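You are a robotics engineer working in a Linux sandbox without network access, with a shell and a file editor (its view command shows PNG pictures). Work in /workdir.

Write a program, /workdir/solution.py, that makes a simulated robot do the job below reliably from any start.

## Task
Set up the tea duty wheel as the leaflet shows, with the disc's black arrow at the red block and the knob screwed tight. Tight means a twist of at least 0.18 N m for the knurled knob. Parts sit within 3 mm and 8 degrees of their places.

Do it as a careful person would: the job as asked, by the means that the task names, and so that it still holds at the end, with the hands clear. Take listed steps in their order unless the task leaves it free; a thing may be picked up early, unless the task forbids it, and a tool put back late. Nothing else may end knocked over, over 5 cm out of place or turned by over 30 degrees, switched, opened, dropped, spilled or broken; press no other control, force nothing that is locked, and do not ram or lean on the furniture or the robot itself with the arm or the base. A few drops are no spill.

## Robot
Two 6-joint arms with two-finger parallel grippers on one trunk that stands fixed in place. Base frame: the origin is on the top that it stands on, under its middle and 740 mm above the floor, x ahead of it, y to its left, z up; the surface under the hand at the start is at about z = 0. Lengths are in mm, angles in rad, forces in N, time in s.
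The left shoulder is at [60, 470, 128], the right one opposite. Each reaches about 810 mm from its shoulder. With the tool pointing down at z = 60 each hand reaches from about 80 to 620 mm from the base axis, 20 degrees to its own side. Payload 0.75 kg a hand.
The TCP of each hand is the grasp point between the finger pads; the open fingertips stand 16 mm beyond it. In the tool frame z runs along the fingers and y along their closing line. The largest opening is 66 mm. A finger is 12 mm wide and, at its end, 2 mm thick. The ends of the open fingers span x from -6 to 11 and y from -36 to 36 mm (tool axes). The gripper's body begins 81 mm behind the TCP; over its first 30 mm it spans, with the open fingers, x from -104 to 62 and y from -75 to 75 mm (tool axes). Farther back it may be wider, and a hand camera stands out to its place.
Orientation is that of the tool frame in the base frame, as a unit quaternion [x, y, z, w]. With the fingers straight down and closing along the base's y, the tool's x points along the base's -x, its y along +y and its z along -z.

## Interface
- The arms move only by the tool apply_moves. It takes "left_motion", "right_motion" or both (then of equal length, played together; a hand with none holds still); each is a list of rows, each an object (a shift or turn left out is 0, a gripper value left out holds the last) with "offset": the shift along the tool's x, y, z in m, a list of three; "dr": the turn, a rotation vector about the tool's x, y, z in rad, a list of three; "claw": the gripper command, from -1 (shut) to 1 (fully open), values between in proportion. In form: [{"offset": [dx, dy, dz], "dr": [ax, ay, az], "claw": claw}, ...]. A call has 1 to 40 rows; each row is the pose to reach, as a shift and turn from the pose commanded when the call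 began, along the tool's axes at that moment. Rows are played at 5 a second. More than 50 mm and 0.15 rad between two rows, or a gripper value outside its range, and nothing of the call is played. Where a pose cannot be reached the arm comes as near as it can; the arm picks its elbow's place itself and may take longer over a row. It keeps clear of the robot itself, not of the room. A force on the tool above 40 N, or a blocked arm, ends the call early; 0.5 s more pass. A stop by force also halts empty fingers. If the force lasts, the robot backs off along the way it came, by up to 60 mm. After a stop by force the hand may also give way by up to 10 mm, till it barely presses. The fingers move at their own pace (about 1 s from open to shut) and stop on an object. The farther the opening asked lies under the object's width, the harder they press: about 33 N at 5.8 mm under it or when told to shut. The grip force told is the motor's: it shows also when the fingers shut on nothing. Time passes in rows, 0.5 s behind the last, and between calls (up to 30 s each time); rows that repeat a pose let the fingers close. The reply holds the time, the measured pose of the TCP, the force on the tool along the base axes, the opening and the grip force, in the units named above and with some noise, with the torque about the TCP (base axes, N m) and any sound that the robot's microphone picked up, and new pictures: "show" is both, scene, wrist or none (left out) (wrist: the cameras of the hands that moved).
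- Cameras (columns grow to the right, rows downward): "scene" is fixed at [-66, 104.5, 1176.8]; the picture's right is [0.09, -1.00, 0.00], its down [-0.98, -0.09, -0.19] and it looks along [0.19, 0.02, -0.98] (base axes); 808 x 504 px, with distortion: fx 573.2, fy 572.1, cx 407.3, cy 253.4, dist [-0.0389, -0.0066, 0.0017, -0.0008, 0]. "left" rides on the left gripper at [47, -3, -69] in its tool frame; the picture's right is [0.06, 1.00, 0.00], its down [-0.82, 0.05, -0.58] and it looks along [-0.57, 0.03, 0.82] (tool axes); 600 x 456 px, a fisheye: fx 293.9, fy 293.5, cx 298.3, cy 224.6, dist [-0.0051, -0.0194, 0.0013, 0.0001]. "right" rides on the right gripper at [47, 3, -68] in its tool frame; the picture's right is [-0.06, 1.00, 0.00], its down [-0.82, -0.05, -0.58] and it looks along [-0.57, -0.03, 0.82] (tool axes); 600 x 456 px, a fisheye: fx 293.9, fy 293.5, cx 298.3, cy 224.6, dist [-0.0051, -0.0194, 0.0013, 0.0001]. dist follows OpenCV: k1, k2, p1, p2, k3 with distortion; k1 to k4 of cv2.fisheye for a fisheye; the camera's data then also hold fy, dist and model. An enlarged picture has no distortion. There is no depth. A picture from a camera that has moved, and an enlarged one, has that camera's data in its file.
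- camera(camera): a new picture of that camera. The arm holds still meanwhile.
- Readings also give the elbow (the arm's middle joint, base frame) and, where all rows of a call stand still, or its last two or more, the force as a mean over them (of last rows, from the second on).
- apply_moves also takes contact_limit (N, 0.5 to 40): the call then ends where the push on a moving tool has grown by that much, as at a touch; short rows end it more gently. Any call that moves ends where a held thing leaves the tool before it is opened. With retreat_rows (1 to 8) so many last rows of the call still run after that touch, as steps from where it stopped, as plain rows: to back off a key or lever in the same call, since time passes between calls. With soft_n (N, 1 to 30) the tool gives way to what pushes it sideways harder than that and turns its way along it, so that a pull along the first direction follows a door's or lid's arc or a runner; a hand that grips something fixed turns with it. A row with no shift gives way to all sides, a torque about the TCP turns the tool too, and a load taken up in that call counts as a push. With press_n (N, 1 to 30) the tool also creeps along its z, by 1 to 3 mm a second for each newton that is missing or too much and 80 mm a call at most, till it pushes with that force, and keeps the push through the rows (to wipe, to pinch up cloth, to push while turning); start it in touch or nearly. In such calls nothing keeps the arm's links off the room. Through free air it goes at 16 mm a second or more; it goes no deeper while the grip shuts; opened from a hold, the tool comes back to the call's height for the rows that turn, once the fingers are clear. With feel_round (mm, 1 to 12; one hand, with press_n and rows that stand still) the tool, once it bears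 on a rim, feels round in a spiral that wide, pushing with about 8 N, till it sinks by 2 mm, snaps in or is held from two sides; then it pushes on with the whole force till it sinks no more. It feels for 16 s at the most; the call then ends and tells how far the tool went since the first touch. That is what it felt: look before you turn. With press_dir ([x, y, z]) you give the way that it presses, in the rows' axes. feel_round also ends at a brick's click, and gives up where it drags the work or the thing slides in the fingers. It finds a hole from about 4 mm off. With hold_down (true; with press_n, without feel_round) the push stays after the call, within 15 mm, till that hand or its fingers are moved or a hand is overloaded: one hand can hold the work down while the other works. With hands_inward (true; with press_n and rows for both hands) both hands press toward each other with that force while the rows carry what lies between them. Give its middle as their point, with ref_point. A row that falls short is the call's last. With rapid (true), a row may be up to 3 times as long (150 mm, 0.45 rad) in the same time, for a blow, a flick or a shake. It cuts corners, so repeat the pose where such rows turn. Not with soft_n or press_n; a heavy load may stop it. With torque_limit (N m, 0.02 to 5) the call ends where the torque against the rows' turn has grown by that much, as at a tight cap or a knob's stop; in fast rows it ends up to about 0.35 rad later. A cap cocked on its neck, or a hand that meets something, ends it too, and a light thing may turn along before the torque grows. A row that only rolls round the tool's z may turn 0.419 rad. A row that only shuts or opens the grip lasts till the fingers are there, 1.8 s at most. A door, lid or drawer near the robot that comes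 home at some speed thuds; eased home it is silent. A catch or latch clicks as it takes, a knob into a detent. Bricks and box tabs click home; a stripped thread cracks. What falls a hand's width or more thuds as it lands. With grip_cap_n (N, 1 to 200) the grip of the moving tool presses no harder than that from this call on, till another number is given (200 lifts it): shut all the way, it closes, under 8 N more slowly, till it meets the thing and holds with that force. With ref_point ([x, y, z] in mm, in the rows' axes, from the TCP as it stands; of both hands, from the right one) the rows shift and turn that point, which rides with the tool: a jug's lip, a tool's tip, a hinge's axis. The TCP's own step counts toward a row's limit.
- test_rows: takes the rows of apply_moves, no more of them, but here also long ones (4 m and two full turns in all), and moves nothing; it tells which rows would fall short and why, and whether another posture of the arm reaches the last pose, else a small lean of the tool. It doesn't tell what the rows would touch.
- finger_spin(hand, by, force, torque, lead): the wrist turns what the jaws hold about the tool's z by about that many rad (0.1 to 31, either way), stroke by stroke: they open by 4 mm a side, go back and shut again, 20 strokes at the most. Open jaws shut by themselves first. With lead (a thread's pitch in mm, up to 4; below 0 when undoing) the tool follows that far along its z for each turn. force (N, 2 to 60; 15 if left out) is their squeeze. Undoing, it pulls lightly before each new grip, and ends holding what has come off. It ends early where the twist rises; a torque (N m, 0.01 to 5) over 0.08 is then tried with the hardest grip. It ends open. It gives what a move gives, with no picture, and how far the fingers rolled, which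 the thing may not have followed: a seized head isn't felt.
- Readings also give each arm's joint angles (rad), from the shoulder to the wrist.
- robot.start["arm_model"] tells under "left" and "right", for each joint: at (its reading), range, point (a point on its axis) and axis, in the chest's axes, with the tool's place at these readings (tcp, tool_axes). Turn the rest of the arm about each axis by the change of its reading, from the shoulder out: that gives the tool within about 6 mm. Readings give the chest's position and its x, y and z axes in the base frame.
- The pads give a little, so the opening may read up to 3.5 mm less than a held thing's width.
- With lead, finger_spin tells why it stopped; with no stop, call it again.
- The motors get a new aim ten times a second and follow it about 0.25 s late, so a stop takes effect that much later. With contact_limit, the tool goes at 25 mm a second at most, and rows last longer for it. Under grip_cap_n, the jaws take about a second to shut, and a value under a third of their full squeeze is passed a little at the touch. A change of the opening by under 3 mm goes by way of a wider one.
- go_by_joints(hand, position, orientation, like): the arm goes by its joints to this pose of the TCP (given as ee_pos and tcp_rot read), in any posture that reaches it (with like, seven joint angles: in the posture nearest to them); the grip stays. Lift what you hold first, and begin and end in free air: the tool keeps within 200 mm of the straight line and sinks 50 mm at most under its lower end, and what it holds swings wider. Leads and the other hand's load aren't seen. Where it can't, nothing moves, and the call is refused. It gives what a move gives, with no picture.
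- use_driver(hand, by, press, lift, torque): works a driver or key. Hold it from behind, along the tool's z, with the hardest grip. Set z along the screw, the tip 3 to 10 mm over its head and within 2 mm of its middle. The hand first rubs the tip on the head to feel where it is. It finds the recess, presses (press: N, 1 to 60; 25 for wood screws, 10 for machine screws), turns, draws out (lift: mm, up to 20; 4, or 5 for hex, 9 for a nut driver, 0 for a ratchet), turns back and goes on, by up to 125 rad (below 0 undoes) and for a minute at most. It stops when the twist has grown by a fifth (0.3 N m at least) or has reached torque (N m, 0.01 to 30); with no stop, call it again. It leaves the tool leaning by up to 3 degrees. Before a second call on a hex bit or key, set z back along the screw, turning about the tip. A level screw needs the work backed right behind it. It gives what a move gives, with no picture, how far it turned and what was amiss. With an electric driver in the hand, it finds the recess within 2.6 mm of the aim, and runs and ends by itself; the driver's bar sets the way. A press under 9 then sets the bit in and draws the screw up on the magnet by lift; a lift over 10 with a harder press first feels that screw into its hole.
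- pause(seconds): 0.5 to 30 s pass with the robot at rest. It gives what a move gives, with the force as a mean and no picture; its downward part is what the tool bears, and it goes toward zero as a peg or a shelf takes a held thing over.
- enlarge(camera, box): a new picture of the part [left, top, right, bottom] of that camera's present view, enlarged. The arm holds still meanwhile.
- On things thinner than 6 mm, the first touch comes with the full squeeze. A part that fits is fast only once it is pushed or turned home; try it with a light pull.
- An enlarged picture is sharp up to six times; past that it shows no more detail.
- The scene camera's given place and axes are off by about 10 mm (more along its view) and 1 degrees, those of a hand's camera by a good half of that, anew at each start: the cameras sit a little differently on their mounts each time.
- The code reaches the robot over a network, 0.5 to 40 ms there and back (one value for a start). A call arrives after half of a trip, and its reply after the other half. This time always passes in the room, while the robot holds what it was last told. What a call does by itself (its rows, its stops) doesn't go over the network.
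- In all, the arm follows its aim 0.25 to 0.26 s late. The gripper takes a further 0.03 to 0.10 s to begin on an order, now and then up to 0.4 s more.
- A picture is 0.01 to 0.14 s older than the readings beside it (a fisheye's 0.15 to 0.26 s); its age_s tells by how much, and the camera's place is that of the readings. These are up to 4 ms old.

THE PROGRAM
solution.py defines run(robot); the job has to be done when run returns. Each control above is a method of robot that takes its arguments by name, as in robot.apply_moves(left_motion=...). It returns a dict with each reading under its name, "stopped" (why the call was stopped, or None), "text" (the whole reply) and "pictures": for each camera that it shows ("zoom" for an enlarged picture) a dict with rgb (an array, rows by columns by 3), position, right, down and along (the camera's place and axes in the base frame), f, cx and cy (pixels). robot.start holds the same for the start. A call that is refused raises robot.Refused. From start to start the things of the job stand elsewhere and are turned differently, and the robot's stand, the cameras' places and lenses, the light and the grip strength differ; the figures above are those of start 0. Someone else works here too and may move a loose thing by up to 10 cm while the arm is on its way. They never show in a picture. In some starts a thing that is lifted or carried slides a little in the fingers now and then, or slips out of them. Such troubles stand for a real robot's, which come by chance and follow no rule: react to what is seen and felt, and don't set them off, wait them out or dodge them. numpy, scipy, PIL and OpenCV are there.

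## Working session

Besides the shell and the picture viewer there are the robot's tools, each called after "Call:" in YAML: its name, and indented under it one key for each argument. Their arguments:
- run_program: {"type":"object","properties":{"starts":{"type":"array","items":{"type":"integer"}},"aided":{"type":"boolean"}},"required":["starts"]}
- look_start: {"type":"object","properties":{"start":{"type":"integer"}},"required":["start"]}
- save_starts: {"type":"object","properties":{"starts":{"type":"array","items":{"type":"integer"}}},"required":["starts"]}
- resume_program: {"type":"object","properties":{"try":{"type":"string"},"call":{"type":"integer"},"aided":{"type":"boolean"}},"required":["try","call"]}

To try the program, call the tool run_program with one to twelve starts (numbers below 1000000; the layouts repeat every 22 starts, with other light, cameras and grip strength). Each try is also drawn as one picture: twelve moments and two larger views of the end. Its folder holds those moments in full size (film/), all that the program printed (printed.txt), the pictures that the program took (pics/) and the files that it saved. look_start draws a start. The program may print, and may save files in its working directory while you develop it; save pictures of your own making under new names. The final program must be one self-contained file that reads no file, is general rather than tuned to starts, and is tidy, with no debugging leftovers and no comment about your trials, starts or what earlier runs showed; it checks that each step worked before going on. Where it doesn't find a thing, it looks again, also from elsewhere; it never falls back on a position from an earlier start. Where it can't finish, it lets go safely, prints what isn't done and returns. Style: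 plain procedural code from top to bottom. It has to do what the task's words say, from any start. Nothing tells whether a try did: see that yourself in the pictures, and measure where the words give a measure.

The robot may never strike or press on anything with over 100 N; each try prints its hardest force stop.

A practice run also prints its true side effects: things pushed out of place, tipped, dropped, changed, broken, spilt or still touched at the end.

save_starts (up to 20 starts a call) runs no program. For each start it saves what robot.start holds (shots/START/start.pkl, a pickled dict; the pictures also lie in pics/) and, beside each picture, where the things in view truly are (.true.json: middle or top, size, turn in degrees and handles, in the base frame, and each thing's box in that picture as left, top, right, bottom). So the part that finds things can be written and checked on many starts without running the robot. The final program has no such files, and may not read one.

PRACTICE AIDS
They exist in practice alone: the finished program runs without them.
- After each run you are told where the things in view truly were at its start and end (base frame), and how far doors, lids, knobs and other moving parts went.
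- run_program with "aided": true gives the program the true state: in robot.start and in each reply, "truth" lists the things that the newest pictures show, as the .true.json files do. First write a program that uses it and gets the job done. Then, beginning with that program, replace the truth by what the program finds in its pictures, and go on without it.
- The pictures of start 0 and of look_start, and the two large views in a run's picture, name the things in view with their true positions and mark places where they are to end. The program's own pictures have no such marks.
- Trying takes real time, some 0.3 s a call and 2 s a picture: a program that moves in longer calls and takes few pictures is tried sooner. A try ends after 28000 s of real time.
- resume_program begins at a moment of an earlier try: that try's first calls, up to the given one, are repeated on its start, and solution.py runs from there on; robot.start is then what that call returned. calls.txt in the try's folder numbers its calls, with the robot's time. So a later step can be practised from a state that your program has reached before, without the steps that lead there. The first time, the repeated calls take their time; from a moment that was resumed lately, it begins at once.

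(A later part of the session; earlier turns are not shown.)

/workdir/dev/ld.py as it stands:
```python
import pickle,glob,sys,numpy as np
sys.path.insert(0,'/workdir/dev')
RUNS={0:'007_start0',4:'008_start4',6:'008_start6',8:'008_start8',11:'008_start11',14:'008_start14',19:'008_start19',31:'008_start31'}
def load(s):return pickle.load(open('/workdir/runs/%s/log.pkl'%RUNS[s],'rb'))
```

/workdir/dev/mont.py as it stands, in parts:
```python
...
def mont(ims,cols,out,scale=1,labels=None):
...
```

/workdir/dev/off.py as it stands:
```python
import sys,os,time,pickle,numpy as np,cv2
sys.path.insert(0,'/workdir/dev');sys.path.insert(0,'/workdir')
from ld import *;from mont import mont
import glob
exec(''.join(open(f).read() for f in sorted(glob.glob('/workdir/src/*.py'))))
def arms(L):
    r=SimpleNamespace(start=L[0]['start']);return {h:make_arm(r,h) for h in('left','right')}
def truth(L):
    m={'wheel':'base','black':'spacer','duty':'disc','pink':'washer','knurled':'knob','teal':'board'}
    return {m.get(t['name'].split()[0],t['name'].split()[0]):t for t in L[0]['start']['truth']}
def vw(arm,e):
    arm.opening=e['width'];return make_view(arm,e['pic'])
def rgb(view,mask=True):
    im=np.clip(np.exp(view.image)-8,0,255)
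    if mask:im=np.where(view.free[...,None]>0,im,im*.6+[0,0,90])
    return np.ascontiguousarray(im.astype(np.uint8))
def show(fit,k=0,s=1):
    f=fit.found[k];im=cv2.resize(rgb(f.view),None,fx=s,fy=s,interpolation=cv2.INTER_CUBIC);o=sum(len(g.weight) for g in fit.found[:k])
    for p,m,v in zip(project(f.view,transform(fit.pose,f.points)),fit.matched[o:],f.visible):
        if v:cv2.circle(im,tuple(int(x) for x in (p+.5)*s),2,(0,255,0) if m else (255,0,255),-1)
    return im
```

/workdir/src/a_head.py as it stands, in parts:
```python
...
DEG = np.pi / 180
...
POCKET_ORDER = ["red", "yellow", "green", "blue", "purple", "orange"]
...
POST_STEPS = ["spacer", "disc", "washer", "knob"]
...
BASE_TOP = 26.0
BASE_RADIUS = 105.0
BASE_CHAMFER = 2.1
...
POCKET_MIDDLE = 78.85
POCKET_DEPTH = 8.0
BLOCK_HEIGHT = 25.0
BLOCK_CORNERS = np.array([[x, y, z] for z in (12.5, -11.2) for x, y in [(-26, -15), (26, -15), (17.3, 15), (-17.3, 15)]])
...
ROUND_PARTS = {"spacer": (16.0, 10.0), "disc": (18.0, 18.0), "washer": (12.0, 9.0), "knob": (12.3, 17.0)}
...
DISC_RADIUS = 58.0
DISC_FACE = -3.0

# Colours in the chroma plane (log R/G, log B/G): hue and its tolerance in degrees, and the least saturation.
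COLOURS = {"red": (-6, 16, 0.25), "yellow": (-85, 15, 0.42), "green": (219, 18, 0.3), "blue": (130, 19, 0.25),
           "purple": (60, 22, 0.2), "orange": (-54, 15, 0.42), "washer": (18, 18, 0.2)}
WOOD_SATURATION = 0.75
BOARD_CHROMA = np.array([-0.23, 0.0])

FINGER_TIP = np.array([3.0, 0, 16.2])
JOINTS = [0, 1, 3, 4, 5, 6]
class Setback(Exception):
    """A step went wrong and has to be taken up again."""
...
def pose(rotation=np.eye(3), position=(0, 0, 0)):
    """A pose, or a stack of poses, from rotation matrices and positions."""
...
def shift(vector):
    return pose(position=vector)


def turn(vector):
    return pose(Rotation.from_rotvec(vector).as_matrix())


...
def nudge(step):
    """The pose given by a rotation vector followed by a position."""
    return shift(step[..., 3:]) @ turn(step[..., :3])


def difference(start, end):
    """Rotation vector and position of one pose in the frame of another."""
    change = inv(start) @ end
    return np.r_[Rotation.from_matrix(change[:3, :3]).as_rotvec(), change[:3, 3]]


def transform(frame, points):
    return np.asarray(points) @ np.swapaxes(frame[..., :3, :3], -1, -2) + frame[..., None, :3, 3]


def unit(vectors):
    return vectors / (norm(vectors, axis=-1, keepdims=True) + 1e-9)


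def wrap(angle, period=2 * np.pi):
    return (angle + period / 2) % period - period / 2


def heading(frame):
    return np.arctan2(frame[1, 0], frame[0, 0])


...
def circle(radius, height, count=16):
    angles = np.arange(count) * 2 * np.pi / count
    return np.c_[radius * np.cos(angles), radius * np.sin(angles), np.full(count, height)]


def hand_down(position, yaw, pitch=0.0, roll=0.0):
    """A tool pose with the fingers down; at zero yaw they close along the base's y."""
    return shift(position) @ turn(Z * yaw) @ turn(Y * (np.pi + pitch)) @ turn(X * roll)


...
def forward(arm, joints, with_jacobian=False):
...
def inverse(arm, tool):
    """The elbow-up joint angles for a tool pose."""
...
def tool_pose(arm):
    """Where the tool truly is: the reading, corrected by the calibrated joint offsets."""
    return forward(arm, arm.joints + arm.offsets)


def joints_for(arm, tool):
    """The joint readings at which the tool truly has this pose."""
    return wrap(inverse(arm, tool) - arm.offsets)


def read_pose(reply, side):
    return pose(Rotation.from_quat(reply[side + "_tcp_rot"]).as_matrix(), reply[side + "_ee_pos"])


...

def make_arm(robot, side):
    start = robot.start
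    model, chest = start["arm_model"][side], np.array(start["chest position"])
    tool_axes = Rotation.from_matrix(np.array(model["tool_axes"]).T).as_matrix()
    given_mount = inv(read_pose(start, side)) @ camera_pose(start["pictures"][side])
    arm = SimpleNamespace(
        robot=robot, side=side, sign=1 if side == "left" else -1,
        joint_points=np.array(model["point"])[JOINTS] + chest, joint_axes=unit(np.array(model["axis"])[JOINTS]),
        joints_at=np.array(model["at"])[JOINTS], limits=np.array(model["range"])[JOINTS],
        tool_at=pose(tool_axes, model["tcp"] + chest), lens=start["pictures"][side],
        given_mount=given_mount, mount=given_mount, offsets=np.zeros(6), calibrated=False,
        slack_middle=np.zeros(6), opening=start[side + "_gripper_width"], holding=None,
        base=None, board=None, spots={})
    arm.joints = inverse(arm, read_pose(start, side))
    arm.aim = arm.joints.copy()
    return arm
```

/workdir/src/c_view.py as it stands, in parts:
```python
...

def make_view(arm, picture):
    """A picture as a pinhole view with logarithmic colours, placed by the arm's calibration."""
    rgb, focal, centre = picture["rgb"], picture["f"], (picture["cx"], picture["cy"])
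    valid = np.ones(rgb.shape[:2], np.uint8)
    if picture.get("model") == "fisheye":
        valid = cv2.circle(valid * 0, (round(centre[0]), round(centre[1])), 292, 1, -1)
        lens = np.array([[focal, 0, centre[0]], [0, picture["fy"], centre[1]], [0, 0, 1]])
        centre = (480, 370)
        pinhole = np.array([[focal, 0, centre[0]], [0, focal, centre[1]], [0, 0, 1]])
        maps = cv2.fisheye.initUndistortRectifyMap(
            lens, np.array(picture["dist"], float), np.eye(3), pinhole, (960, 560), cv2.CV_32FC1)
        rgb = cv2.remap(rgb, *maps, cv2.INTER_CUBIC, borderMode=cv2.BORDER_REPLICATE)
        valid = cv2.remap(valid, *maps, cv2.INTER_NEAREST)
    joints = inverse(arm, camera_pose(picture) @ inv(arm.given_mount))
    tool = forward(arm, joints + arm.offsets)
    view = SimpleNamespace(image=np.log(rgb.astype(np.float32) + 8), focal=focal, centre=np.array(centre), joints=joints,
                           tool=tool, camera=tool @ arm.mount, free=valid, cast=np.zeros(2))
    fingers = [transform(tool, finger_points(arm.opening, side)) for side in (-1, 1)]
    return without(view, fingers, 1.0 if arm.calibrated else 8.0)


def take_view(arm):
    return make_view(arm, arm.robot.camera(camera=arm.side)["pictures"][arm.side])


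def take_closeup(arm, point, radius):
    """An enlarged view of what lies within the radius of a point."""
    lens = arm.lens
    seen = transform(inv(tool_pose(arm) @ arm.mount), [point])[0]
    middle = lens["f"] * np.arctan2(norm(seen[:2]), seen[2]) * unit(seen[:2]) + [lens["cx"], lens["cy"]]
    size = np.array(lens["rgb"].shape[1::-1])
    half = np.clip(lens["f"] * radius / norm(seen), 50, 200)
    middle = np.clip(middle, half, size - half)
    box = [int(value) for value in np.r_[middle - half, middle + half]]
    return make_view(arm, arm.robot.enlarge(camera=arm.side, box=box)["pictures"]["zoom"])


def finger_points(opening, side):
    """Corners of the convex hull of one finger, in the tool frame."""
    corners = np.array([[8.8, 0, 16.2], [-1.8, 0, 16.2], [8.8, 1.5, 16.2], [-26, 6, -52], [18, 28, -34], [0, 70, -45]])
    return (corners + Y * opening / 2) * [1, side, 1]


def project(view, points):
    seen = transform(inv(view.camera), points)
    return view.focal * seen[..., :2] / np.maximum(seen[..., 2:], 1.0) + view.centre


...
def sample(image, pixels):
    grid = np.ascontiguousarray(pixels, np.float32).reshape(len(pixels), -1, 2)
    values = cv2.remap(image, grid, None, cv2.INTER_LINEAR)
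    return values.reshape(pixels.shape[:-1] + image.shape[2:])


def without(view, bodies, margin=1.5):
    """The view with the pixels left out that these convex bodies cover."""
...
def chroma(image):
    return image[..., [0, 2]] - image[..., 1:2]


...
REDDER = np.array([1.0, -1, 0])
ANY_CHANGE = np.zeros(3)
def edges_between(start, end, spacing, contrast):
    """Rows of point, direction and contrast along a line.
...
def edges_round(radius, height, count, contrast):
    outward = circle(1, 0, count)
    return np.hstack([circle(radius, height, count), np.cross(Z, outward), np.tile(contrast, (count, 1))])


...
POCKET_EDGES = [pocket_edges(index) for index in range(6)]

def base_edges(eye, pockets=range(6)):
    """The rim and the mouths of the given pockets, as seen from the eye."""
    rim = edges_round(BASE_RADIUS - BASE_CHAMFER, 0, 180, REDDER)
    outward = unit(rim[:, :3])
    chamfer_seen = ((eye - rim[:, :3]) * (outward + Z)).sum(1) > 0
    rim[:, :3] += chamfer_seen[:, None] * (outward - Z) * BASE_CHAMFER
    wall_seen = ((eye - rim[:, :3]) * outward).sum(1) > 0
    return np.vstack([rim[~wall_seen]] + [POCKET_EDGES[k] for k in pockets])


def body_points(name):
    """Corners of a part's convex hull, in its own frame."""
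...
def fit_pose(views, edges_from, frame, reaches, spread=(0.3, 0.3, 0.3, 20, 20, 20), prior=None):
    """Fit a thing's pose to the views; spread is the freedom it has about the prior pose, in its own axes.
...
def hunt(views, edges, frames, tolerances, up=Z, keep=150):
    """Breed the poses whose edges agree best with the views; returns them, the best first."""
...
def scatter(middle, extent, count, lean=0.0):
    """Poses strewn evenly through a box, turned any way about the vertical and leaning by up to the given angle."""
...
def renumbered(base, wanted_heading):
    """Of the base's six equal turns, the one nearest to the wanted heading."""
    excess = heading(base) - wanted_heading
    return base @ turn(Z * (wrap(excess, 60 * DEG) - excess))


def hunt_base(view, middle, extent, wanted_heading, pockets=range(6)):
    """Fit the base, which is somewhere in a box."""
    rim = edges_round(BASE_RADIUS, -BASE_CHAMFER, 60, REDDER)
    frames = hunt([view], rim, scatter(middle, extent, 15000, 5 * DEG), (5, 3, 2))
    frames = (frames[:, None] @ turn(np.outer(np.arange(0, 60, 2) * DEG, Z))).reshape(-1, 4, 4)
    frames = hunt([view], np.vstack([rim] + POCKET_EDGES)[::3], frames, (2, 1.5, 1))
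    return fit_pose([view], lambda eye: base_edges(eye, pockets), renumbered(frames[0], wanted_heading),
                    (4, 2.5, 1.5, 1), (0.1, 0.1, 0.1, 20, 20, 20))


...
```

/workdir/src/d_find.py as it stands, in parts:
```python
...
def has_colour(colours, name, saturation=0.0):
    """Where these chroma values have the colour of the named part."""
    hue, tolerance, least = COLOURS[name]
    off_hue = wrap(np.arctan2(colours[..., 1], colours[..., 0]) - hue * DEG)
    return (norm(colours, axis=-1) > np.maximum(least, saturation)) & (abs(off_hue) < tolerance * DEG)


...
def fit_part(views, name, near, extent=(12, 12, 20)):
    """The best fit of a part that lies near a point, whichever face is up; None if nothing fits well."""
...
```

```bash
cd /workdir; df -h . | tail -1; du -sh runs; cat > src/b_motion.py <<'E'
# ---------------------------------------------------------------- moving an arm

def lead(arm, joints, directions):
    """How far the soft joints must be aimed beyond these readings, against weight and friction."""
    tool = forward(arm, joints)
    reach = norm((tool[:3, 3] - 200 * tool[:3, 2] - arm.joint_points[0])[:2]) / 1000 - 0.4
    friction = np.array([2, 12 + 30 * reach, 7, 2.5, 3, 3])
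    return (0.85 * friction * directions - np.eye(6)[1] * (9 + 56 * reach)) / 1000


def rows_for(arm, aims):
    start = forward(arm, arm.aim)
    steps = [difference(start, forward(arm, aim)) for aim in aims]
    return [{"dr": step[:3].tolist(), "offset": (step[3:] / 1000).tolist()} for step in steps]


def aims_for(arm, path):
    """The aims that lead the arm through these joint readings, and the ways its joints last turn."""
    aims, previous, directions = [], arm.joints, arm.directions
    for joints in path:
        directions = np.where(abs(joints - previous) > 3e-4, np.sign(joints - previous), directions)
        aims.append(joints + arm.extra_lead + lead(arm, joints, directions))
        previous = joints
    return aims, directions


def take_readings(arm, reply):
    arm.joints = inverse(arm, read_pose(reply, arm.side))
    arm.opening = reply[arm.side + "_gripper_width"]


def lose_aim(arm):
    """After a call that ended in its own way, take the aim to be where the arm rests."""
    arm.directions, arm.extra_lead = np.zeros(6), np.zeros(6)
    arm.aim = arm.joints + lead(arm, arm.joints, arm.directions)


def follow(arm, path, touching=False):
    """Move through these joint readings. In free air, learn from where the arm comes to rest."""
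    aims, arm.directions = aims_for(arm, path)
    steps = [arm.aim]
    for aim in aims:
        change = difference(forward(arm, steps[-1]), forward(arm, aim))
        count = int(max(abs(aim - steps[-1]).max() / 0.125, norm(change[:3]) / 0.13, norm(change[3:]) / 35)) + 1
        steps += list(np.linspace(steps[-1], aim, count + 1)[1:])
    steps = steps[1:] + [steps[-1]] * 3
    for first in range(0, len(steps), 24):
        chunk = steps[first:first + 24]
        reply = arm.robot.apply_moves(**{arm.side + "_motion": rows_for(arm, chunk)})
        take_readings(arm, reply)
        arm.aim = chunk[-1]
        if reply["stopped"] or "out of reach" in reply["text"]:
            lose_aim(arm)
            raise Setback(f"the {arm.side} arm stopped: {reply['stopped'] or 'out of reach'}")
    if not touching:
        arm.extra_lead = arm.aim - arm.joints - lead(arm, arm.joints, arm.directions)


def line_path(arm, start, end):
    change = difference(start, end)
    count = int(max(norm(change[3:]) / 8, norm(change[:3]) / 0.1)) + 1
    return [joints_for(arm, start @ nudge(change * (step + 1) / count)) for step in range(count)]


def glide(arm, goal, touching=False):
    follow(arm, line_path(arm, tool_pose(arm), goal), touching)


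def rise(arm, height, touching=False):
    glide(arm, shift(Z * height) @ tool_pose(arm), touching)


def settle(arm, goal, tolerance=0.3):
    """Creep up on a pose; the last bit is left to the wrist joints, which stick least."""
    for _ in range(8):
        tool, jacobian = forward(arm, arm.joints + arm.offsets, True)
        twist = tool[:3, :3] @ difference(tool, goal)[:3]
        miss = (goal - tool)[:3] @ [0, 0, 20, 1]
        if norm(miss[:2]) > 2.5 or abs(miss[2]) > 1.0 or norm(twist[:2]) > 1.2 * DEG:
            step = joints_for(arm, goal) - arm.joints
        elif norm(miss[:2]) > tolerance or abs(twist[2]) > 0.3 * DEG:
            step = np.r_[0, 0, 0, np.linalg.solve(jacobian[2:5, 3:], np.r_[twist[2], miss[:2] / 1.1])]
        else:
            return
        follow(arm, [arm.joints + step])


def in_range(arm, tool, least_elbow=0.45):
    joints = joints_for(arm, tool)
    return (joints[2] > least_elbow and (joints > arm.limits[:, 0] + 0.07).all() and (joints < arm.limits[:, 1] - 0.07).all()
            and abs(joints[3]) < 1.5 and norm(difference(forward(arm, joints + arm.offsets), tool)) < 0.01)


def hand_points(opening):
    """Points on the fingers and on the underside of the gripper's body, in the tool frame."""
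    fingers = [[x, side * (opening / 2 + y), z] for side in (-1, 1) for front, back, thickness, z in
               [(9, -2, 2, 16.2), (11, -6, 8, 5), (13, -12, 16, -10), (18, -20, 32, -40)]
               for x in (front, back) for y in (0, thickness)]
    body = [[x, y, -81] for x in (-104, -50, 0, 62) for y in (-60, 0, 60)] + [[0, -75, -81], [0, 75, -81], [55, 0, -60]]
    return np.array(fingers + body, float)


def lifted_clear(arm, tool):
    """The pose, raised if need be until hand and load pass over everything on the table."""
    points, radius = hand_points(arm.opening), 35
    if arm.holding:
        points = np.vstack([points, transform(arm.holding.pose, body_points(arm.holding.name))])
        radius = DISC_RADIUS if arm.holding.name == "disc" else radius
    gap = norm((transform(tool, [FINGER_TIP])[0] - arm.world.base[:3, 3])[:2]) - radius
    floor = np.interp(gap, [17, 42], [100, 66])
    return shift(Z * max(0, floor - transform(tool, points)[:, 2].min())) @ tool


def sweep_path(arm, start, end):
    """From one pose to another by the joints, over the things on the table."""
    first, last = joints_for(arm, start) + arm.offsets, joints_for(arm, end) + arm.offsets
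    count = int(max(norm(end[:3, 3] - start[:3, 3]) / 25, abs(last - first).max() / 0.12)) + 1
    poses = []
    for share in np.linspace(0, 1, count + 1):
        tool = forward(arm, first + (last - first) * share)
        tool[2, 3] = start[2, 3] + (end[2, 3] - start[2, 3]) * share
        poses.append(lifted_clear(arm, tool))
    if not all(in_range(arm, tool, 0.33) for tool in poses[1:]):
        return None
    return line_path(arm, start, poses[0]) + [joints_for(arm, tool) for tool in poses[1:]] + line_path(arm, poses[-1], end)


def home_pose(arm):
    return hand_down([290, 240 * arm.sign, 190], -45 * DEG * arm.sign)


def route(arm, goal, beyond=None):
    """A path to the goal that the robot accepts, along with the straight way on to a pose beyond; else None."""
    ends = [goal] if beyond is None else [goal, beyond]
    if not all(in_range(arm, end) for end in ends):
        return None
    for stops in ([tool_pose(arm), goal], [tool_pose(arm), home_pose(arm), goal]):
        legs = [sweep_path(arm, start, end) for start, end in zip(stops, stops[1:])]
        if None in legs:
            continue
        path = sum(legs, [])
        aims = aims_for(arm, path + line_path(arm, goal, ends[-1]))[0]
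        tested = [aims[round(k)] for k in np.linspace(0, len(aims) - 1, min(len(aims), 40))]
        if "every row is in reach" in arm.robot.test_rows(**{arm.side + "_motion": rows_for(arm, tested)})["text"]:
            return path
    return None


def travel(arm, goals):
    """Go to the first of these poses that can be reached, and return it."""
    for goal in goals:
        path = route(arm, goal)
        if path:
            follow(arm, path)
            return goal
    raise Setback(f"the {arm.side} arm finds no way to where it should go")


def park(arm):
    travel(arm, [hand_down([290, y * arm.sign, 290], -20 * DEG * arm.sign) for y in (400, 350)])


def bring_into_play(arm):
    """Only one arm at a time works over the board."""
    if arm.world.active not in (None, arm):
        park(arm.world.active)
    arm.world.active = arm


def set_opening(arm, opening):
    claw = float(np.clip(2 * opening / WIDEST_OPENING - 1, -1, 1))
    reply = arm.robot.apply_moves(**{arm.side + "_motion": [{"claw": claw}] * 3})
    take_readings(arm, reply)
    if reply["stopped"]:
        lose_aim(arm)


E
python3 - <<'E'
s=open('src/a_head.py').read()
s=s.replace('FINGER_TIP =','WIDEST_OPENING = 66.0\nFINGER_TIP =')
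s=s.replace('def make_arm(robot, side):','def make_arm(robot, side, world):')
s=s.replace('''        robot=robot, side=side, sign''','''        robot=robot, world=world, side=side, sign''')
s=s.replace('''        slack_middle=np.zeros(6), opening=start[side + "_gripper_width"], holding=None,
        base=None, board=None, spots={})
    arm.joints = inverse(arm, read_pose(start, side))
    arm.aim = arm.joints.copy()
''','''        holding=None)
    take_readings(arm, start)
    lose_aim(arm)
''')
open('src/a_head.py','w').write(s)
s=open('src/b_motion.py').read()
s=s.replace('''    if arm.world.active not in (None, arm):''','''    if arm.world.active is not arm:''')
open('src/b_motion.py','w').write(s)
s=open('src/c_view.py').read()
s=s.replace(', cast=np.zeros(2))',')')
s=s.replace('''def take_view(arm):
''','''def hold_still(arm):
    """Pictures are older than the readings, so the arm must have come to rest."""
    take_readings(arm, arm.robot.pause(seconds=0.5))


def take_view(arm):
    hold_still(arm)
''').replace('''    lens = arm.lens
''','''    hold_still(arm)
    lens = arm.lens
''')
s=s.replace('''def base_edges(eye, pockets=range(6)):
    """The rim and the mouths of the given pockets, as seen from the eye."""''','''def seat(name):
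    """Where a part belongs, in the frame of the base."""
    if name in POCKET_ORDER:
        return (turn(Z * POCKET_ORDER.index(name) * 60 * DEG) @ shift([POCKET_MIDDLE, 0, BLOCK_HEIGHT / 2 - POCKET_DEPTH])
                @ turn(Z * 90 * DEG))
    heights = [ROUND_PARTS[part][1] for part in POST_STEPS[:POST_STEPS.index(name) + 1]]
    return shift(Z * (sum(heights) - heights[-1] / 2))


def base_edges(eye, filled):
    """The rim and the mouths of the empty pockets, as seen from the eye; in a full wheel, the blocks' tops."""''')
s=s.replace('''    return np.vstack([rim[~wall_seen]] + [POCKET_EDGES[k] for k in pockets])
''','''    pockets = [edges for edges, name in zip(POCKET_EDGES, POCKET_ORDER) if name not in filled]
    if not pockets:
        for name in POCKET_ORDER:
            corners = transform(seat(name), BLOCK_CORNERS[:4])
            pockets += [edges_between(corners[k - 1], corners[k], 4, ANY_CHANGE) for k in range(4)]
    return np.vstack([rim[~wall_seen]] + pockets)
''')
a=s.index('def hunt_base')
s=s[:a]+'''def hunt_base(view, middle, extent, wanted_heading, filled=()):
    """Fit the base, which is somewhere in a box."""
    rim = edges_round(BASE_RADIUS, -BASE_CHAMFER, 60, REDDER)
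    frames = hunt([view], rim, scatter(middle, extent, 15000, 5 * DEG), (5, 3, 2))
    frames = (frames[:, None] @ turn(np.outer(np.arange(0, 60, 2) * DEG, Z))).reshape(-1, 4, 4)
    frames = hunt([view], base_edges(Z * 200, filled if len(filled) > 5 else ())[::3], frames, (2, 1.5, 1))
    return fit_pose([view], lambda eye: base_edges(eye, filled), renumbered(frames[0], wanted_heading),
                    (4, 2.5, 1.5, 1), (0.1, 0.1, 0.1, 20, 20, 20))


# ---------------------------------------------------------------- calibration on the base

# Shift from the base's middle (y toward the arm), then yaw (toward the arm's side), pitch and roll in degrees.
CALIBRATION_VIEWS = [(0, 0, 105, -90, 0, 0), (-10, 30, 105, 60, 0, 0), (45, 40, 120, 0, 20, 0), (-30, 60, 125, -60, -20, 0),
                     (0, 40, 125, -60, 0, 20), (20, 15, 115, -60, 0, -20), (0, 20, 95, -150, 0, 0), (0, 30, 90, -40, 0, 0),
                     (0, 90, 170, 110, 10, 0), (10, 130, 190, -170, 5, 0)]


def solve_calibration(arms, sightings):
    """Set the joint offsets, camera mounts and base pose that explain the views; returns each view's error."""
    first = sightings[0][1].pose
    first = shift([*first[:2, 3], BASE_TOP]) @ turn(Z * heading(first))
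    spread = np.r_[np.tile(np.r_[np.full(6, 2 * DEG), np.full(3, 0.4 * DEG), 4, 4, 7], 2), 1, 100, 100]
    marks = [fit.found[0].points[fit.matched][::8] for _, fit in sightings]
    targets = [project(fit.found[0].view, transform(fit.pose, points)) for (_, fit), points in zip(sightings, marks)]

    def errors(values):
        for arm, own in zip(arms, values[:24].reshape(2, 12)):
            arm.offsets, arm.mount = own[:6], arm.given_mount @ nudge(own[6:])
        base = arms[0].world.base = first @ nudge(np.r_[0, 0, values[24:], 0])
        result = []
        for (arm, fit), points, target in zip(sightings, marks, targets):
            view = placed(arm, fit.found[0].view)
            result.append((project(view, transform(base, points)) - target).ravel() / fit.found[0].scale)
        return result

    solution = least_squares(lambda values: np.concatenate(errors(values) + [values / spread]), np.zeros(27),
                             x_scale=spread, loss="soft_l1")
    return np.array([np.sqrt(np.mean(error ** 2)) for error in errors(solution.x)])


def find_base(arm, wanted_heading, filled=()):
    """Look for the base from above, from several places if need be."""
    for x, y in [(250, 90), (330, 140), (190, 140)]:
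        travel(arm, [hand_down([x, y * arm.sign, z], 0, 5 * DEG) for z in (220, 180)])
        fit = hunt_base(take_view(arm), np.array([240, 0, BASE_TOP]), [160, 160, 25], wanted_heading, filled)
        if fit.share > 0.6 and fit.count > 120:
            return fit
    raise Setback("the wheel base is not to be seen")


def calibrate(world):
    """The readings are some degrees off the true joints; views of the empty base tell by how much."""
    sightings = []
    for arm in world.arms:
        bring_into_play(arm)
        first = find_base(arm, heading(world.base) if sightings else np.pi)
        world.base = first.pose
        sightings.append((arm, first))
        for x, y, z, yaw, pitch, roll in CALIBRATION_VIEWS:
            goals = [hand_down([*(first.pose[:2, 3] + [x, (y + nearer) * arm.sign]), BASE_TOP + z + 10],
                               yaw * arm.sign * DEG, pitch * DEG, roll * arm.sign * DEG) for nearer in (0, 25, 50, 75, 100)]
            goals = [goal for goal in goals if in_range(arm, goal, 0.6) and route(arm, goal)][:1]
            if goals:
                travel(arm, goals)
                fit = hunt_base(take_view(arm), first.pose[:3, 3], [45, 45, 25], heading(first.pose))
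                sightings += [(arm, fit)] * bool(fit.share > 0.6 and fit.count > 120)
    while all(sum(seer is arm for seer, _ in sightings) >= 7 for arm in world.arms):
        errors = solve_calibration(world.arms, sightings)
        if errors.max() < 1.2:
            for arm in world.arms:
                arm.calibrated = True
            return
        del sightings[np.argmax(errors)]
    for arm in world.arms:
        arm.offsets, arm.mount = np.zeros(6), arm.given_mount
    raise Setback("the views of the base do not agree")


'''
s=s.replace('''    tool = forward(arm, joints + arm.offsets)
    view = SimpleNamespace(image=np.log(rgb.astype(np.float32) + 8), focal=focal, centre=np.array(centre), joints=joints,
                           tool=tool, camera=tool @ arm.mount, free=valid)
    fingers = [transform(tool, finger_points(arm.opening, side)) for side in (-1, 1)]
''','''    view = placed(arm, SimpleNamespace(image=np.log(rgb.astype(np.float32) + 8), focal=focal, centre=np.array(centre),
                                       joints=joints, free=valid))
    fingers = [transform(view.tool, finger_points(arm.opening, side)) for side in (-1, 1)]
''')
s=s.replace('''def make_view(arm, picture):
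    """A picture as a pinhole view with logarithmic colours, placed by the arm's calibration."""''','''def placed(arm, view):
    """The view with the true poses of tool and camera, as the arm's calibration has them."""
    tool = forward(arm, view.joints + arm.offsets)
    return SimpleNamespace(**{**vars(view), "tool": tool, "camera": tool @ arm.mount})


def make_view(arm, picture):
    """A picture as a pinhole view with logarithmic colours; free marks the pixels that show the table."""''')
open('src/c_view.py','w').write(s)
s=open('src/d_find.py').read()
s+='''def looks_right(views, name, fit):
    """Whether a fit is good and has the part's colour."""
    if fit.share < 0.5:
        return False
    ring = circle(11, 0, 24) if name in POCKET_ORDER else circle(8.5, ROUND_PARTS[name][1] / 2, 24)
    colours = np.vstack([chroma(sample(view.image, project(view, transform(fit.pose, ring)))) for view in views])
    if name in COLOURS:
        return has_colour(colours, name).mean() > 0.3
    return np.median(norm(colours, axis=1)) < 0.45 and has_colour(colours, "washer").mean() < 0.3


def arrow_bearing(views, frame):
    """The angle of the disc's arrow in this frame of the disc: the one patch near the rim that is dark all over."""
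    angles, spread = np.arange(360) * DEG, np.arange(-4, 4.1, 2)
    points = np.stack([circle(radius, DISC_FACE, 360) for radius in ARROW_RADIUS + spread], 1)
    total, seen = np.zeros(360), np.zeros(360)
    for view in views:
        pixels = project(view, transform(frame, points.reshape(-1, 3))).reshape(360, -1, 2)
        free, brightness = (sample(view.free, pixels) > 0).all(1), sample(view.image, pixels).mean(2)
        if free.any():
            total += free * np.clip(np.median(brightness[free]) - brightness, 0, 0.5).mean(1)
            seen += free
    darkness = gaussian_filter1d(total / np.maximum(seen, 1), 5, mode="wrap")
    return angles[np.argmax(darkness)] if darkness.max() > 0.25 else None


# Tool position (y toward the arm's side), yaw (toward that side) and pitch in degrees.
SURVEY_VIEWS = [(350, 250, 250, 0, 10), (240, 250, 260, 0, 10), (130, 230, 260, 0, 10), (70, 210, 260, -20, 25),
                (230, 340, 260, -90, 10), (200, 130, 240, -90, 0)]
MAP_POINTS = np.stack(np.meshgrid(np.arange(-200, 560, 2.0), np.arange(-520, 520, 2.0), 13.0, indexing="ij"), -1)[:, :, 0]


def robot_bodies(world):
    """Convex outlines of the robot's post and of the arms' feet."""
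    columns = [(np.zeros(3), 52, 70), (np.zeros(3), 30, 230)]
    for arm in world.arms:
        foot = arm.joint_points[0] * [1, 1, 0]
        columns += [(foot, 112, 30), (foot, 80, 200), (foot - X * 110, 70, 120)]
    return [np.vstack([circle(radius, 0), circle(radius, top)]) + middle for middle, radius, top in columns]


def top_map(views):
    """The table seen from straight above, each cell from the view that looks down on it most steeply."""
    mosaic, steepest = np.zeros(MAP_POINTS.shape, np.float32), np.zeros(MAP_POINTS.shape[:2])
    for view in views:
        pixels = project(view, MAP_POINTS)
        steepness = unit(view.camera[:3, 3] - MAP_POINTS)[..., 2] * (sample(view.free, pixels) > 0)
        better = steepness > np.maximum(steepest, 0.6)
        mosaic[better], steepest[better] = sample(view.image, pixels)[better], steepness[better]
    return mosaic, steepest > 0


def peaks_of(evidence, least, count):
    """The places on the map where the evidence is strongest, at least 30 mm apart."""
    evidence, places = evidence.copy(), []
    while len(places) < count and evidence.max() > least:
        places.append(MAP_POINTS[np.unravel_index(np.argmax(evidence), evidence.shape)] + Z * 7)
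        evidence[norm(MAP_POINTS[..., :2] - places[-1][:2], axis=2) < 30] = 0
    return places


def board_outline(mosaic, seen):
    """The corners of the teal board, counter-clockwise."""
    teal = np.uint8((norm(chroma(cv2.GaussianBlur(mosaic, (0, 0), 1)) - BOARD_CHROMA, axis=2) < 0.15) & seen)
    teal = cv2.morphologyEx(teal, cv2.MORPH_OPEN, np.ones((9, 9)))
    borders = [border for border in cv2.findContours(teal, cv2.RETR_EXTERNAL, cv2.CHAIN_APPROX_NONE)[0]
               if cv2.contourArea(border) > 4000]
    if not borders:
        raise Setback("the work board is not to be seen")
    cells = np.vstack(borders)[:, 0]
    corners = cv2.boxPoints(cv2.minAreaRect(np.float32(MAP_POINTS[cells[:, 1], cells[:, 0], :2])))
    return cv2.convexHull(corners)[:, 0]


def likely_places(world, views, mosaic, seen):
    """For each part that is still loose, the places where it may lie, the likeliest first."""
    def distance_to(point):
        return norm(MAP_POINTS[..., :2] - point[:2], axis=2)

    def blurred(image, millimetres):
        return cv2.GaussianBlur(np.float32(image), (0, 0), millimetres / 2)

    usable = seen & (MAP_POINTS[..., 0] < world.board[:, 0].max() - 5)
    usable &= np.minimum(*(distance_to(arm.joint_points[0]) for arm in world.arms)) < 620
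    for name in world.placed:
        usable &= distance_to((world.base @ seat(name))[:3, 3]) > (60 if name == "disc" else 22)
    on_base = distance_to(world.base[:3, 3]) < BASE_RADIUS + 8
    colours, places = chroma(blurred(mosaic, 1.5)), {}
    for name in COLOURS:
        patch = has_colour(colours, name, WOOD_SATURATION * on_base * (name == "orange")) & usable
        places[name] = peaks_of(blurred(patch, 7 if name == "washer" else 11), 0.15, 3)
    rim = edges_round(DISC_RADIUS, DISC_FACE, 40, ANY_CHANGE)
    places["disc"] = [hunt(views, rim, scatter(np.array([180, 0, 16]), [300, 440, 8], 40000), (5, 3, 2))[0][:3, 3]]
    levels = np.uint8(np.clip(mosaic * 45, 0, 255))
    change = (np.float32(levels) - cv2.medianBlur(levels, 35)) / 45
    contrast = np.minimum(abs(change.mean(2)) + 2.5 * norm(chroma(change), axis=2), 1) * (norm(colours, axis=2) < 0.19)
    blobs = (blurred(contrast, 7) - blurred(contrast, 18)) * (cv2.erode(np.uint8(usable), np.ones((7, 7))) > 0)
    blobs *= np.where(on_base | (distance_to(places["disc"][0]) < DISC_RADIUS + 8), 0.3, 1)
    for name in POCKET_ORDER:
        for place in places[name][:1]:
            blobs *= distance_to(place) > 28
    places["spacer"] = peaks_of(blobs * np.clip(0.3 - blurred(change.mean(2), 6), 0.1, 1.2), 0.02, 5)
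    for place in places["spacer"][:1]:
        blobs *= np.where(distance_to(place) < 22, 0.5, 1)
    places["knob"] = peaks_of(blobs, 0.03, 5)
    return places


def survey(world):
    """Look over the whole table with both hands and note where the loose parts seem to be."""
    views = []
    for arm in sorted(world.arms, key=lambda arm: arm is not world.active):
        bring_into_play(arm)
        set_opening(arm, WIDEST_OPENING)
        for x, y, z, yaw, pitch in SURVEY_VIEWS:
            path = route(arm, hand_down([x, y * arm.sign, z], yaw * arm.sign * DEG, pitch * DEG))
            if path:
                follow(arm, path)
                views.append(without(take_view(arm), robot_bodies(world)))
    mosaic, seen = top_map(views)
    world.board = board_outline(mosaic, seen)
    world.places = likely_places(world, views, mosaic, seen)


def look_poses(arm, point):
    """Poses that point the fingers at a place from some way off, the handiest first."""
    outward = unit((point - arm.joint_points[0]) * [1, 1, 0])
    sideways, options = np.cross(Z, outward), []
    for lean, yaw in product((0, 15, -15, 30, -30, 42), np.arange(-180, 180, 30)):
        tool = shift(point) @ turn(sideways * lean * DEG) @ hand_down(Z * 78, yaw * DEG)
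        if in_range(arm, tool, 0.55) and clearance(arm.world, transform(tool, hand_points(WIDEST_OPENING)), 15) > 12:
            options.append((abs(lean) / 10 + abs(joints_for(arm, tool)[5] - arm.joints[5]), len(options), tool))
    return [tool for _, _, tool in sorted(options)]


def look_at(arm, name, point):
    """Two enlarged views of a place, from different sides."""
    views = []
    for _ in range(2):
        travel(arm, [tool for tool in look_poses(arm, point)
                     if all(norm((tool @ arm.mount - view.camera)[:3, 3]) > 70 for view in views)])
        views.append(take_closeup(arm, point, 85 if name == "disc" else 52))
    return views


def locate(world, name):
    """Go and look at a part with the nearer arm; returns that arm, the part's pose and the views."""
    for fresh in (False, True):
        if fresh:
            survey(world)
        while world.places[name]:
            place = world.places[name][0]
            arm = world.taker.get(name) or min(world.arms, key=lambda arm: norm(place - arm.joint_points[0]))
            bring_into_play(arm)
            set_opening(arm, WIDEST_OPENING)
            world.places[name] = world.places[name][1:]
            world.taker.pop(name, None)
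            views = look_at(arm, name, place)
            fit = fit_part(views, name, place)
            if looks_right(views, name, fit):
                world.places[name] = [fit.pose[:3, 3]]
                return arm, fit.pose, views
            if not fresh:
                break
    raise Setback("it is not to be found")


'''
open('src/d_find.py','w').write(s)
s=open('src/a_head.py').read()
s=s.replace('DISC_FACE = -3.0\n','DISC_FACE = -3.0\nARROW_RADIUS = 42.0\n')
open('src/a_head.py','w').write(s)
s=open('dev/off.py').read()
s=s.replace("r=SimpleNamespace(start=L[0]['start']);return {h:make_arm(r,h) for h in('left','right')}","r=SimpleNamespace(start=L[0]['start']);w=SimpleNamespace(placed=[],places={},taker={});A={h:make_arm(r,h,w) for h in('left','right')};w.arms=list(A.values());return A")
open('dev/off.py','w').write(s)
E
cat > /tmp/t7.py <<'E'
from off import *
ims=[]
for s in RUNS:
    L=load(s);A=arms(L);T=truth(L);w=A['left'].world;S=[];hd=np.pi
    for h in A:
        mid=np.array([230,0,26]);ext=[130,130,25]
        for i,e in enumerate([e for e in L if e['kind']=='pic' and e['h']==h and e['tag']=='cal']):
            if i in(3,8) or (s,h,i)==(19,'right',9):continue
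            f=hunt_base(vw(A[h],e),mid,ext,hd);S.append((A[h],f))
            if i==0:mid=f.pose[:3,3];ext=[40,40,25];hd=heading(f.pose)
    er=solve_calibration(w.arms,S)
    for a in w.arms:a.calibrated=True
    print(s,er.max().round(2),(w.base[:2,3]-T['base']['centre'][:2]).round(1),round(wrap(heading(w.base)-(T['base']['yaw']+90)*DEG,60*DEG)/DEG,1),[(a.offsets/DEG).round(1) for a in w.arms])
    V=[without(vw(A[e['h']],e),robot_bodies(w)) for e in L if e['kind']=='pic' and e['tag']=='survey']
    t=time.time();m,seen=top_map(V);w.board=board_outline(m,seen);P=likely_places(w,V,m,seen)
    print('   ',w.board.round().tolist(),round(time.time()-t,1),{n:[int(norm(p[:2]-T[n]['centre'][:2])) for p in P[n]] for n in P})
    im=np.ascontiguousarray(np.clip(np.exp(m)-8,0,255).astype(np.uint8)[::-1,::-1]);ims.append(im)
    pickle.dump(([(a.offsets,a.mount) for a in w.arms],w.base),open('dev/cal%d.pkl'%s,'wb'))
mont(ims,3,'pics/m.png',1.1,list(RUNS))
E
./py /tmp/t7.py
```

```text
/dev/vda        252G  2.3G   79G   3% /
791M	runs
0 0.28 [ 0.5 -0.1] 0.2 [array([-0.5,  0.1,  0. ,  0.7,  0.3,  0.6]), array([ 0.4,  0. ,  0.1, -0.4, -1.3, -1.2])]
    [[99.0, 387.0], [102.0, -348.0], [439.0, -347.0], [436.0, 389.0]] 3.9 {'red': [2, 27, 31], 'yellow': [2, 32, 29], 'green': [11, 19, 22], 'blue': [2, 29], 'purple': [7, 23, 28], 'orange': [10, 21, 24], 'washer': [4], 'disc': [1], 'spacer': [2, 141, 353, 577, 729], 'knob': [2, 437, 147, 499, 651]}
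4 3.65 [1.6 0.2] 0.6 [array([-1.3, -0.2,  0.2,  1.8,  0.6,  0.3]), array([ 1.6,  0.6, -0.6, -2.4, -1.8,  0.6])]
    [[194.0, 345.0], [205.0, -349.0], [551.0, -343.0], [540.0, 351.0]] 3.6 {'red': [11, 19], 'yellow': [4, 26, 34], 'green': [8, 25, 22], 'blue': [16, 20], 'purple': [6, 28, 23], 'orange': [6, 26, 24], 'washer': [512, 479, 506], 'disc': [5], 'spacer': [5, 652, 62, 118, 440], 'knob': [6, 279, 327, 434, 722]}
6 3.53 [ 3.9 -1.2] -0.2 [array([ 0.7,  0.5, -0.6, -1.5, -0.8,  1.1]), array([ 0.2,  0.1, -0.1, -1.5, -0.6, -0.4])]
    [[104.0, -348.0], [444.0, -348.0], [444.0, 386.0], [104.0, 386.0]] 3.7 {'red': [7, 23, 408], 'yellow': [19, 17], 'green': [11, 23, 19], 'blue': [20, 13, 19], 'purple': [5, 31, 25], 'orange': [6, 26], 'washer': [4], 'disc': [2], 'spacer': [5, 689, 53, 131, 732], 'knob': [676, 690, 372, 639, 6]}
8 4.72 [3.1 0.8] 0.2 [array([ 0.3,  0.4, -0.4, -1.7, -0. ,  5.6]), array([ 0.8, -0.1,  0.5, -1.6, -2.9,  1. ])]
    [[101.0, 388.0], [104.0, -349.0], [443.0, -348.0], [440.0, 389.0]] 4.1 {'red': [15, 15, 23], 'yellow': [15, 15], 'green': [14, 16, 24], 'blue': [9, 21, 32], 'purple': [13, 17, 30], 'orange': [14, 19, 19], 'washer': [374, 394, 365], 'disc': [4], 'spacer': [7, 664, 730, 91, 537], 'knob': [157, 746, 308, 695, 749]}
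11 0.41 [ 3.6 -1.8] 0.2 [array([-1.6, -0.1,  0. ,  3.3,  1. , -0.3]), array([ 0.4, -0. , -0.3, -0.7, -0.6,  0.2])]
    [[101.0, 388.0], [104.0, -351.0], [442.0, -350.0], [440.0, 389.0]] 4.0 {'red': [9, 21], 'yellow': [3, 27, 33], 'green': [21, 13, 18], 'blue': [14, 25], 'purple': [2, 29, 32], 'orange': [8, 22, 32], 'washer': [], 'disc': [3], 'spacer': [5, 483, 530, 141, 564], 'knob': [5, 740, 708, 663, 74]}
14 5.74 [1.2 0.9] 0.0 [array([ 0.7,  0.5,  0.3, -3.5, -0.7,  0.4]), array([ 0.3,  0.1,  0.1, -0.6, -1.3,  2.4])]
    [[100.0, -348.0], [438.0, -348.0], [438.0, 388.0], [100.0, 388.0]] 4.1 {'red': [5, 25, 25], 'yellow': [1, 29, 30], 'green': [14, 20, 18], 'blue': [11, 19, 26], 'purple': [3, 30, 33], 'orange': [6, 24, 25], 'washer': [303, 309, 279], 'disc': [1], 'spacer': [559, 218, 178, 640, 270], 'knob': [149, 682, 714, 262, 59]}
19 2.56 [6.6 2.9] 0.3 [array([-0.2, -0.1,  0.1, -1.2, -0.7, -3.4]), array([-1.1, -0. , -0.3,  3.7, -1.5, -0.9])]
    [[106.0, 390.0], [106.0, -344.0], [442.0, -344.0], [442.0, 390.0]] 3.7 {'red': [20], 'yellow': [15], 'green': [17, 18, 17], 'blue': [12, 28, 18], 'purple': [2, 32, 32], 'orange': [12, 23, 20], 'washer': [3], 'disc': [7], 'spacer': [7, 376, 213, 508, 583], 'knob': [716, 427, 6, 728, 566]}
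31 0.49 [ 4.  -1.4] 0.3 [array([-0.3,  0.4,  0.3,  0.1, -1.4, -2.3]), array([ 0.7,  0.3, -0.4, -2.4, -0.6,  2.4])]
    [[78.0, -386.0], [416.0, -386.0], [416.0, 348.0], [78.0, 348.0]] 3.5 {'red': [10, 22, 22], 'yellow': [11], 'green': [9, 21, 29], 'blue': [7, 23, 29], 'purple': [9, 21], 'orange': [6, 30, 25], 'washer': [4], 'disc': [3], 'spacer': [19, 162, 519, 588, 208], 'knob': [752, 7, 132, 59, 443]}
```

View /workdir/pics/m.png

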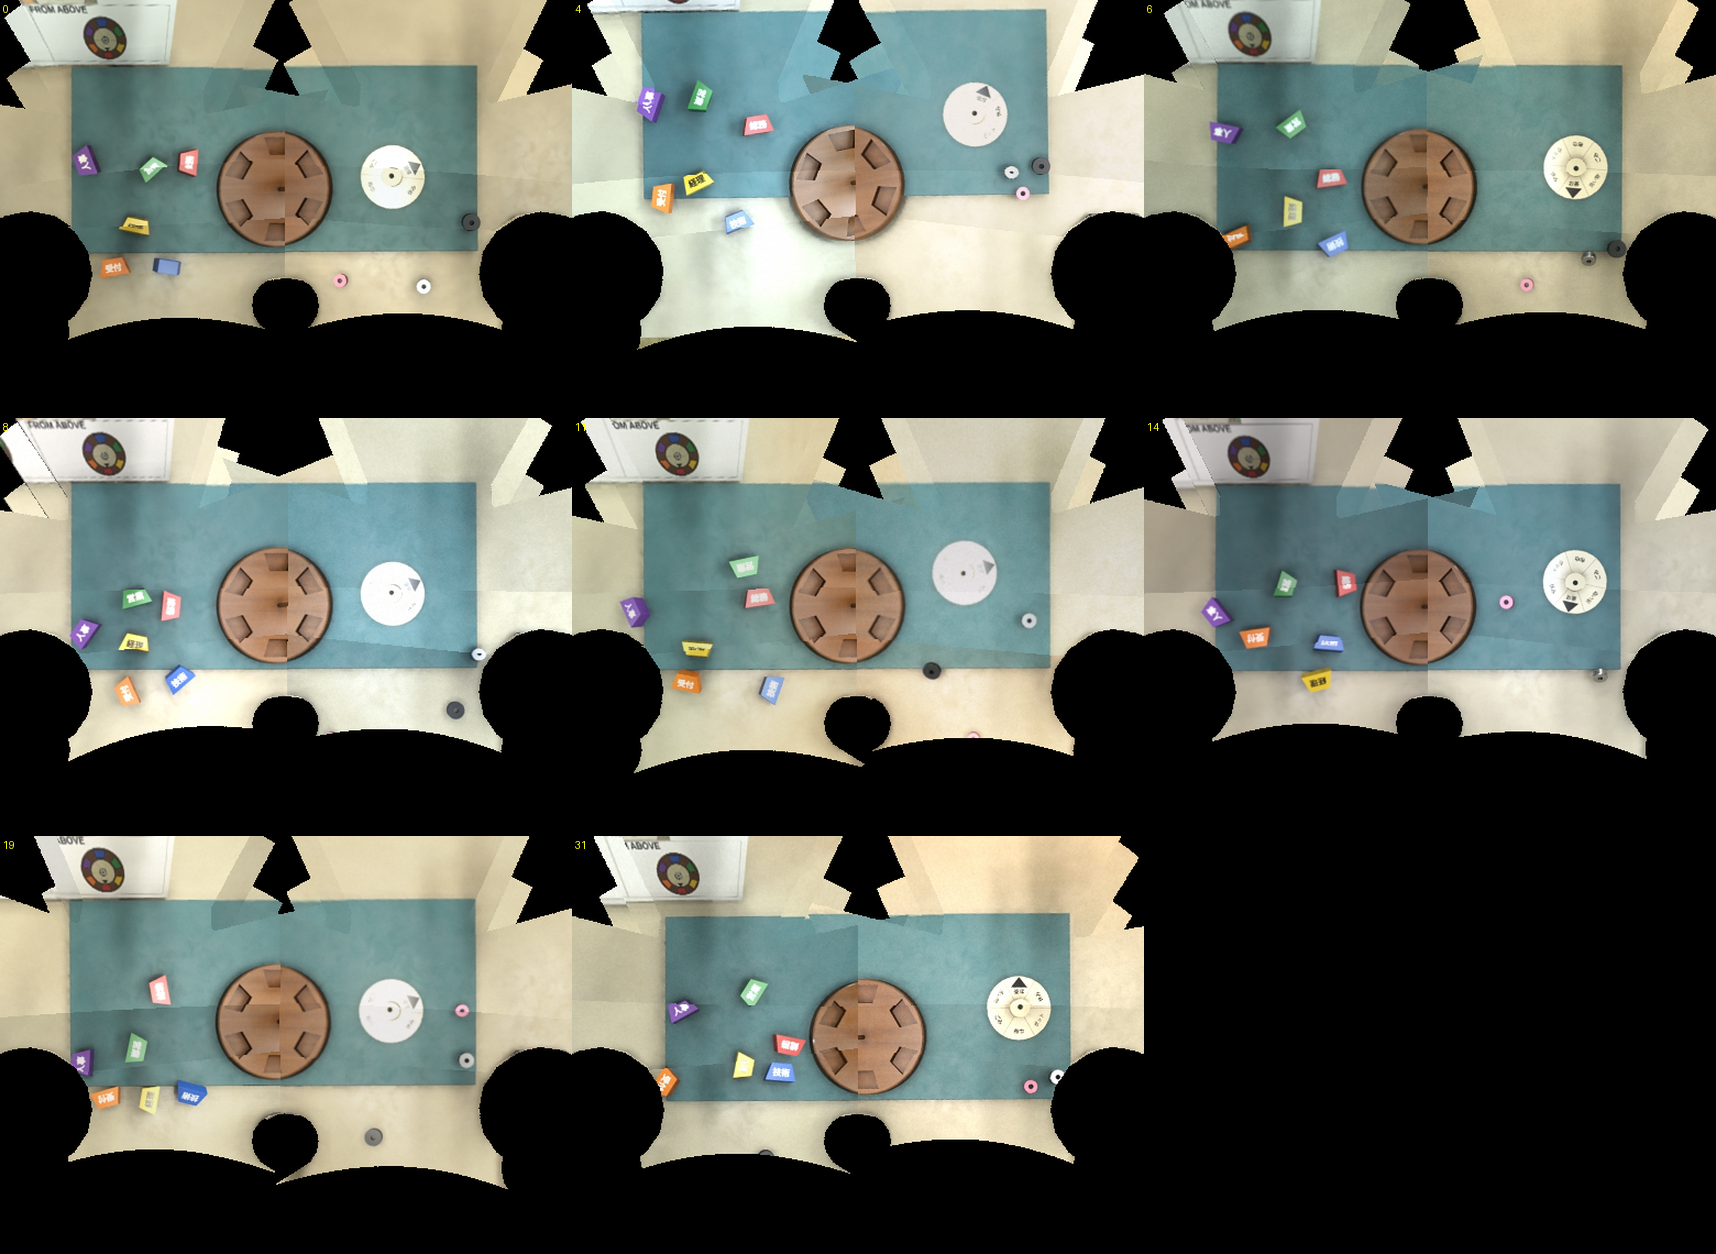

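```bash
cd /workdir; cat > /tmp/t8.py <<'E'
from off import *
ims=[]
for s in [4,6,8,14,19]:
    L=load(s);A=arms(L);T=truth(L);w=A['left'].world;S=[];hd=np.pi
    for h in A:
        mid=np.array([230,0,26]);ext=[130,130,25]
        for i,e in enumerate([e for e in L if e['kind']=='pic' and e['h']==h and e['tag']=='cal']):
            if i in(3,8) or (s,h,i)==(19,'right',9):continue
            f=hunt_base(vw(A[h],e),mid,ext,hd);S.append((A[h],f))
            if i==0:mid=f.pose[:3,3];ext=[40,40,25];hd=heading(f.pose)
    er=solve_calibration(w.arms,S);print(s,er.round(2),[round(f.share,2) for _,f in S])
    ims.append(show(S[np.argmax(er)][1]))
mont(ims,3,'pics/m.png',.6)
E
./py /tmp/t8.py
```

```text
4 [0.06 0.17 0.13 0.13 0.21 0.11 0.12 0.32 0.07 0.21 0.1  0.05 0.07 3.65
 0.14 0.16] [np.float64(0.94), np.float64(0.96), np.float64(0.92), np.float64(0.9), np.float64(0.87), np.float64(0.94), np.float64(0.94), np.float64(0.76), np.float64(0.97), np.float64(0.96), np.float64(0.97), np.float64(0.9), np.float64(0.88), np.float64(0.39), np.float64(0.97), np.float64(0.92)]
6 [0.22 0.13 0.16 0.52 0.18 0.23 0.18 0.24 0.15 0.21 0.08 0.27 0.18 3.53
 0.17 0.18] [np.float64(0.93), np.float64(0.89), np.float64(0.87), np.float64(0.81), np.float64(0.83), np.float64(0.89), np.float64(0.95), np.float64(0.89), np.float64(0.95), np.float64(0.97), np.float64(0.98), np.float64(0.94), np.float64(0.88), np.float64(0.36), np.float64(0.95), np.float64(0.9)]
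8 [0.22 0.4  0.14 0.19 0.25 4.72 0.28 0.37 0.19 0.18 0.22 0.19 0.19 0.14
 0.18 0.21] [np.float64(0.97), np.float64(0.98), np.float64(0.96), np.float64(0.91), np.float64(0.9), np.float64(0.42), np.float64(0.94), np.float64(0.98), np.float64(0.98), np.float64(0.92), np.float64(0.98), np.float64(0.95), np.float64(0.89), np.float64(0.91), np.float64(0.94), np.float64(0.9)]
14 [0.27 0.26 0.34 0.42 0.32 5.74 0.22 0.29 0.22 0.33 0.21 0.24 0.24 0.29
 0.2  0.34] [np.float64(0.96), np.float64(0.96), np.float64(0.93), np.float64(0.88), np.float64(0.88), np.float64(0.41), np.float64(0.99), np.float64(0.9), np.float64(0.96), np.float64(0.97), np.float64(0.98), np.float64(0.98), np.float64(0.91), np.float64(0.66), np.float64(0.93), np.float64(0.92)]
19 [0.2  0.19 0.22 0.23 0.18 0.14 0.19 0.14 0.31 0.26 2.56 0.28 0.28 0.2
 0.31] [np.float64(0.97), np.float64(0.99), np.float64(0.97), np.float64(0.96), np.float64(0.91), np.float64(0.96), np.float64(0.98), np.float64(0.95), np.float64(0.93), np.float64(0.95), np.float64(0.28), np.float64(0.95), np.float64(0.85), np.float64(0.85), np.float64(0.97)]
```

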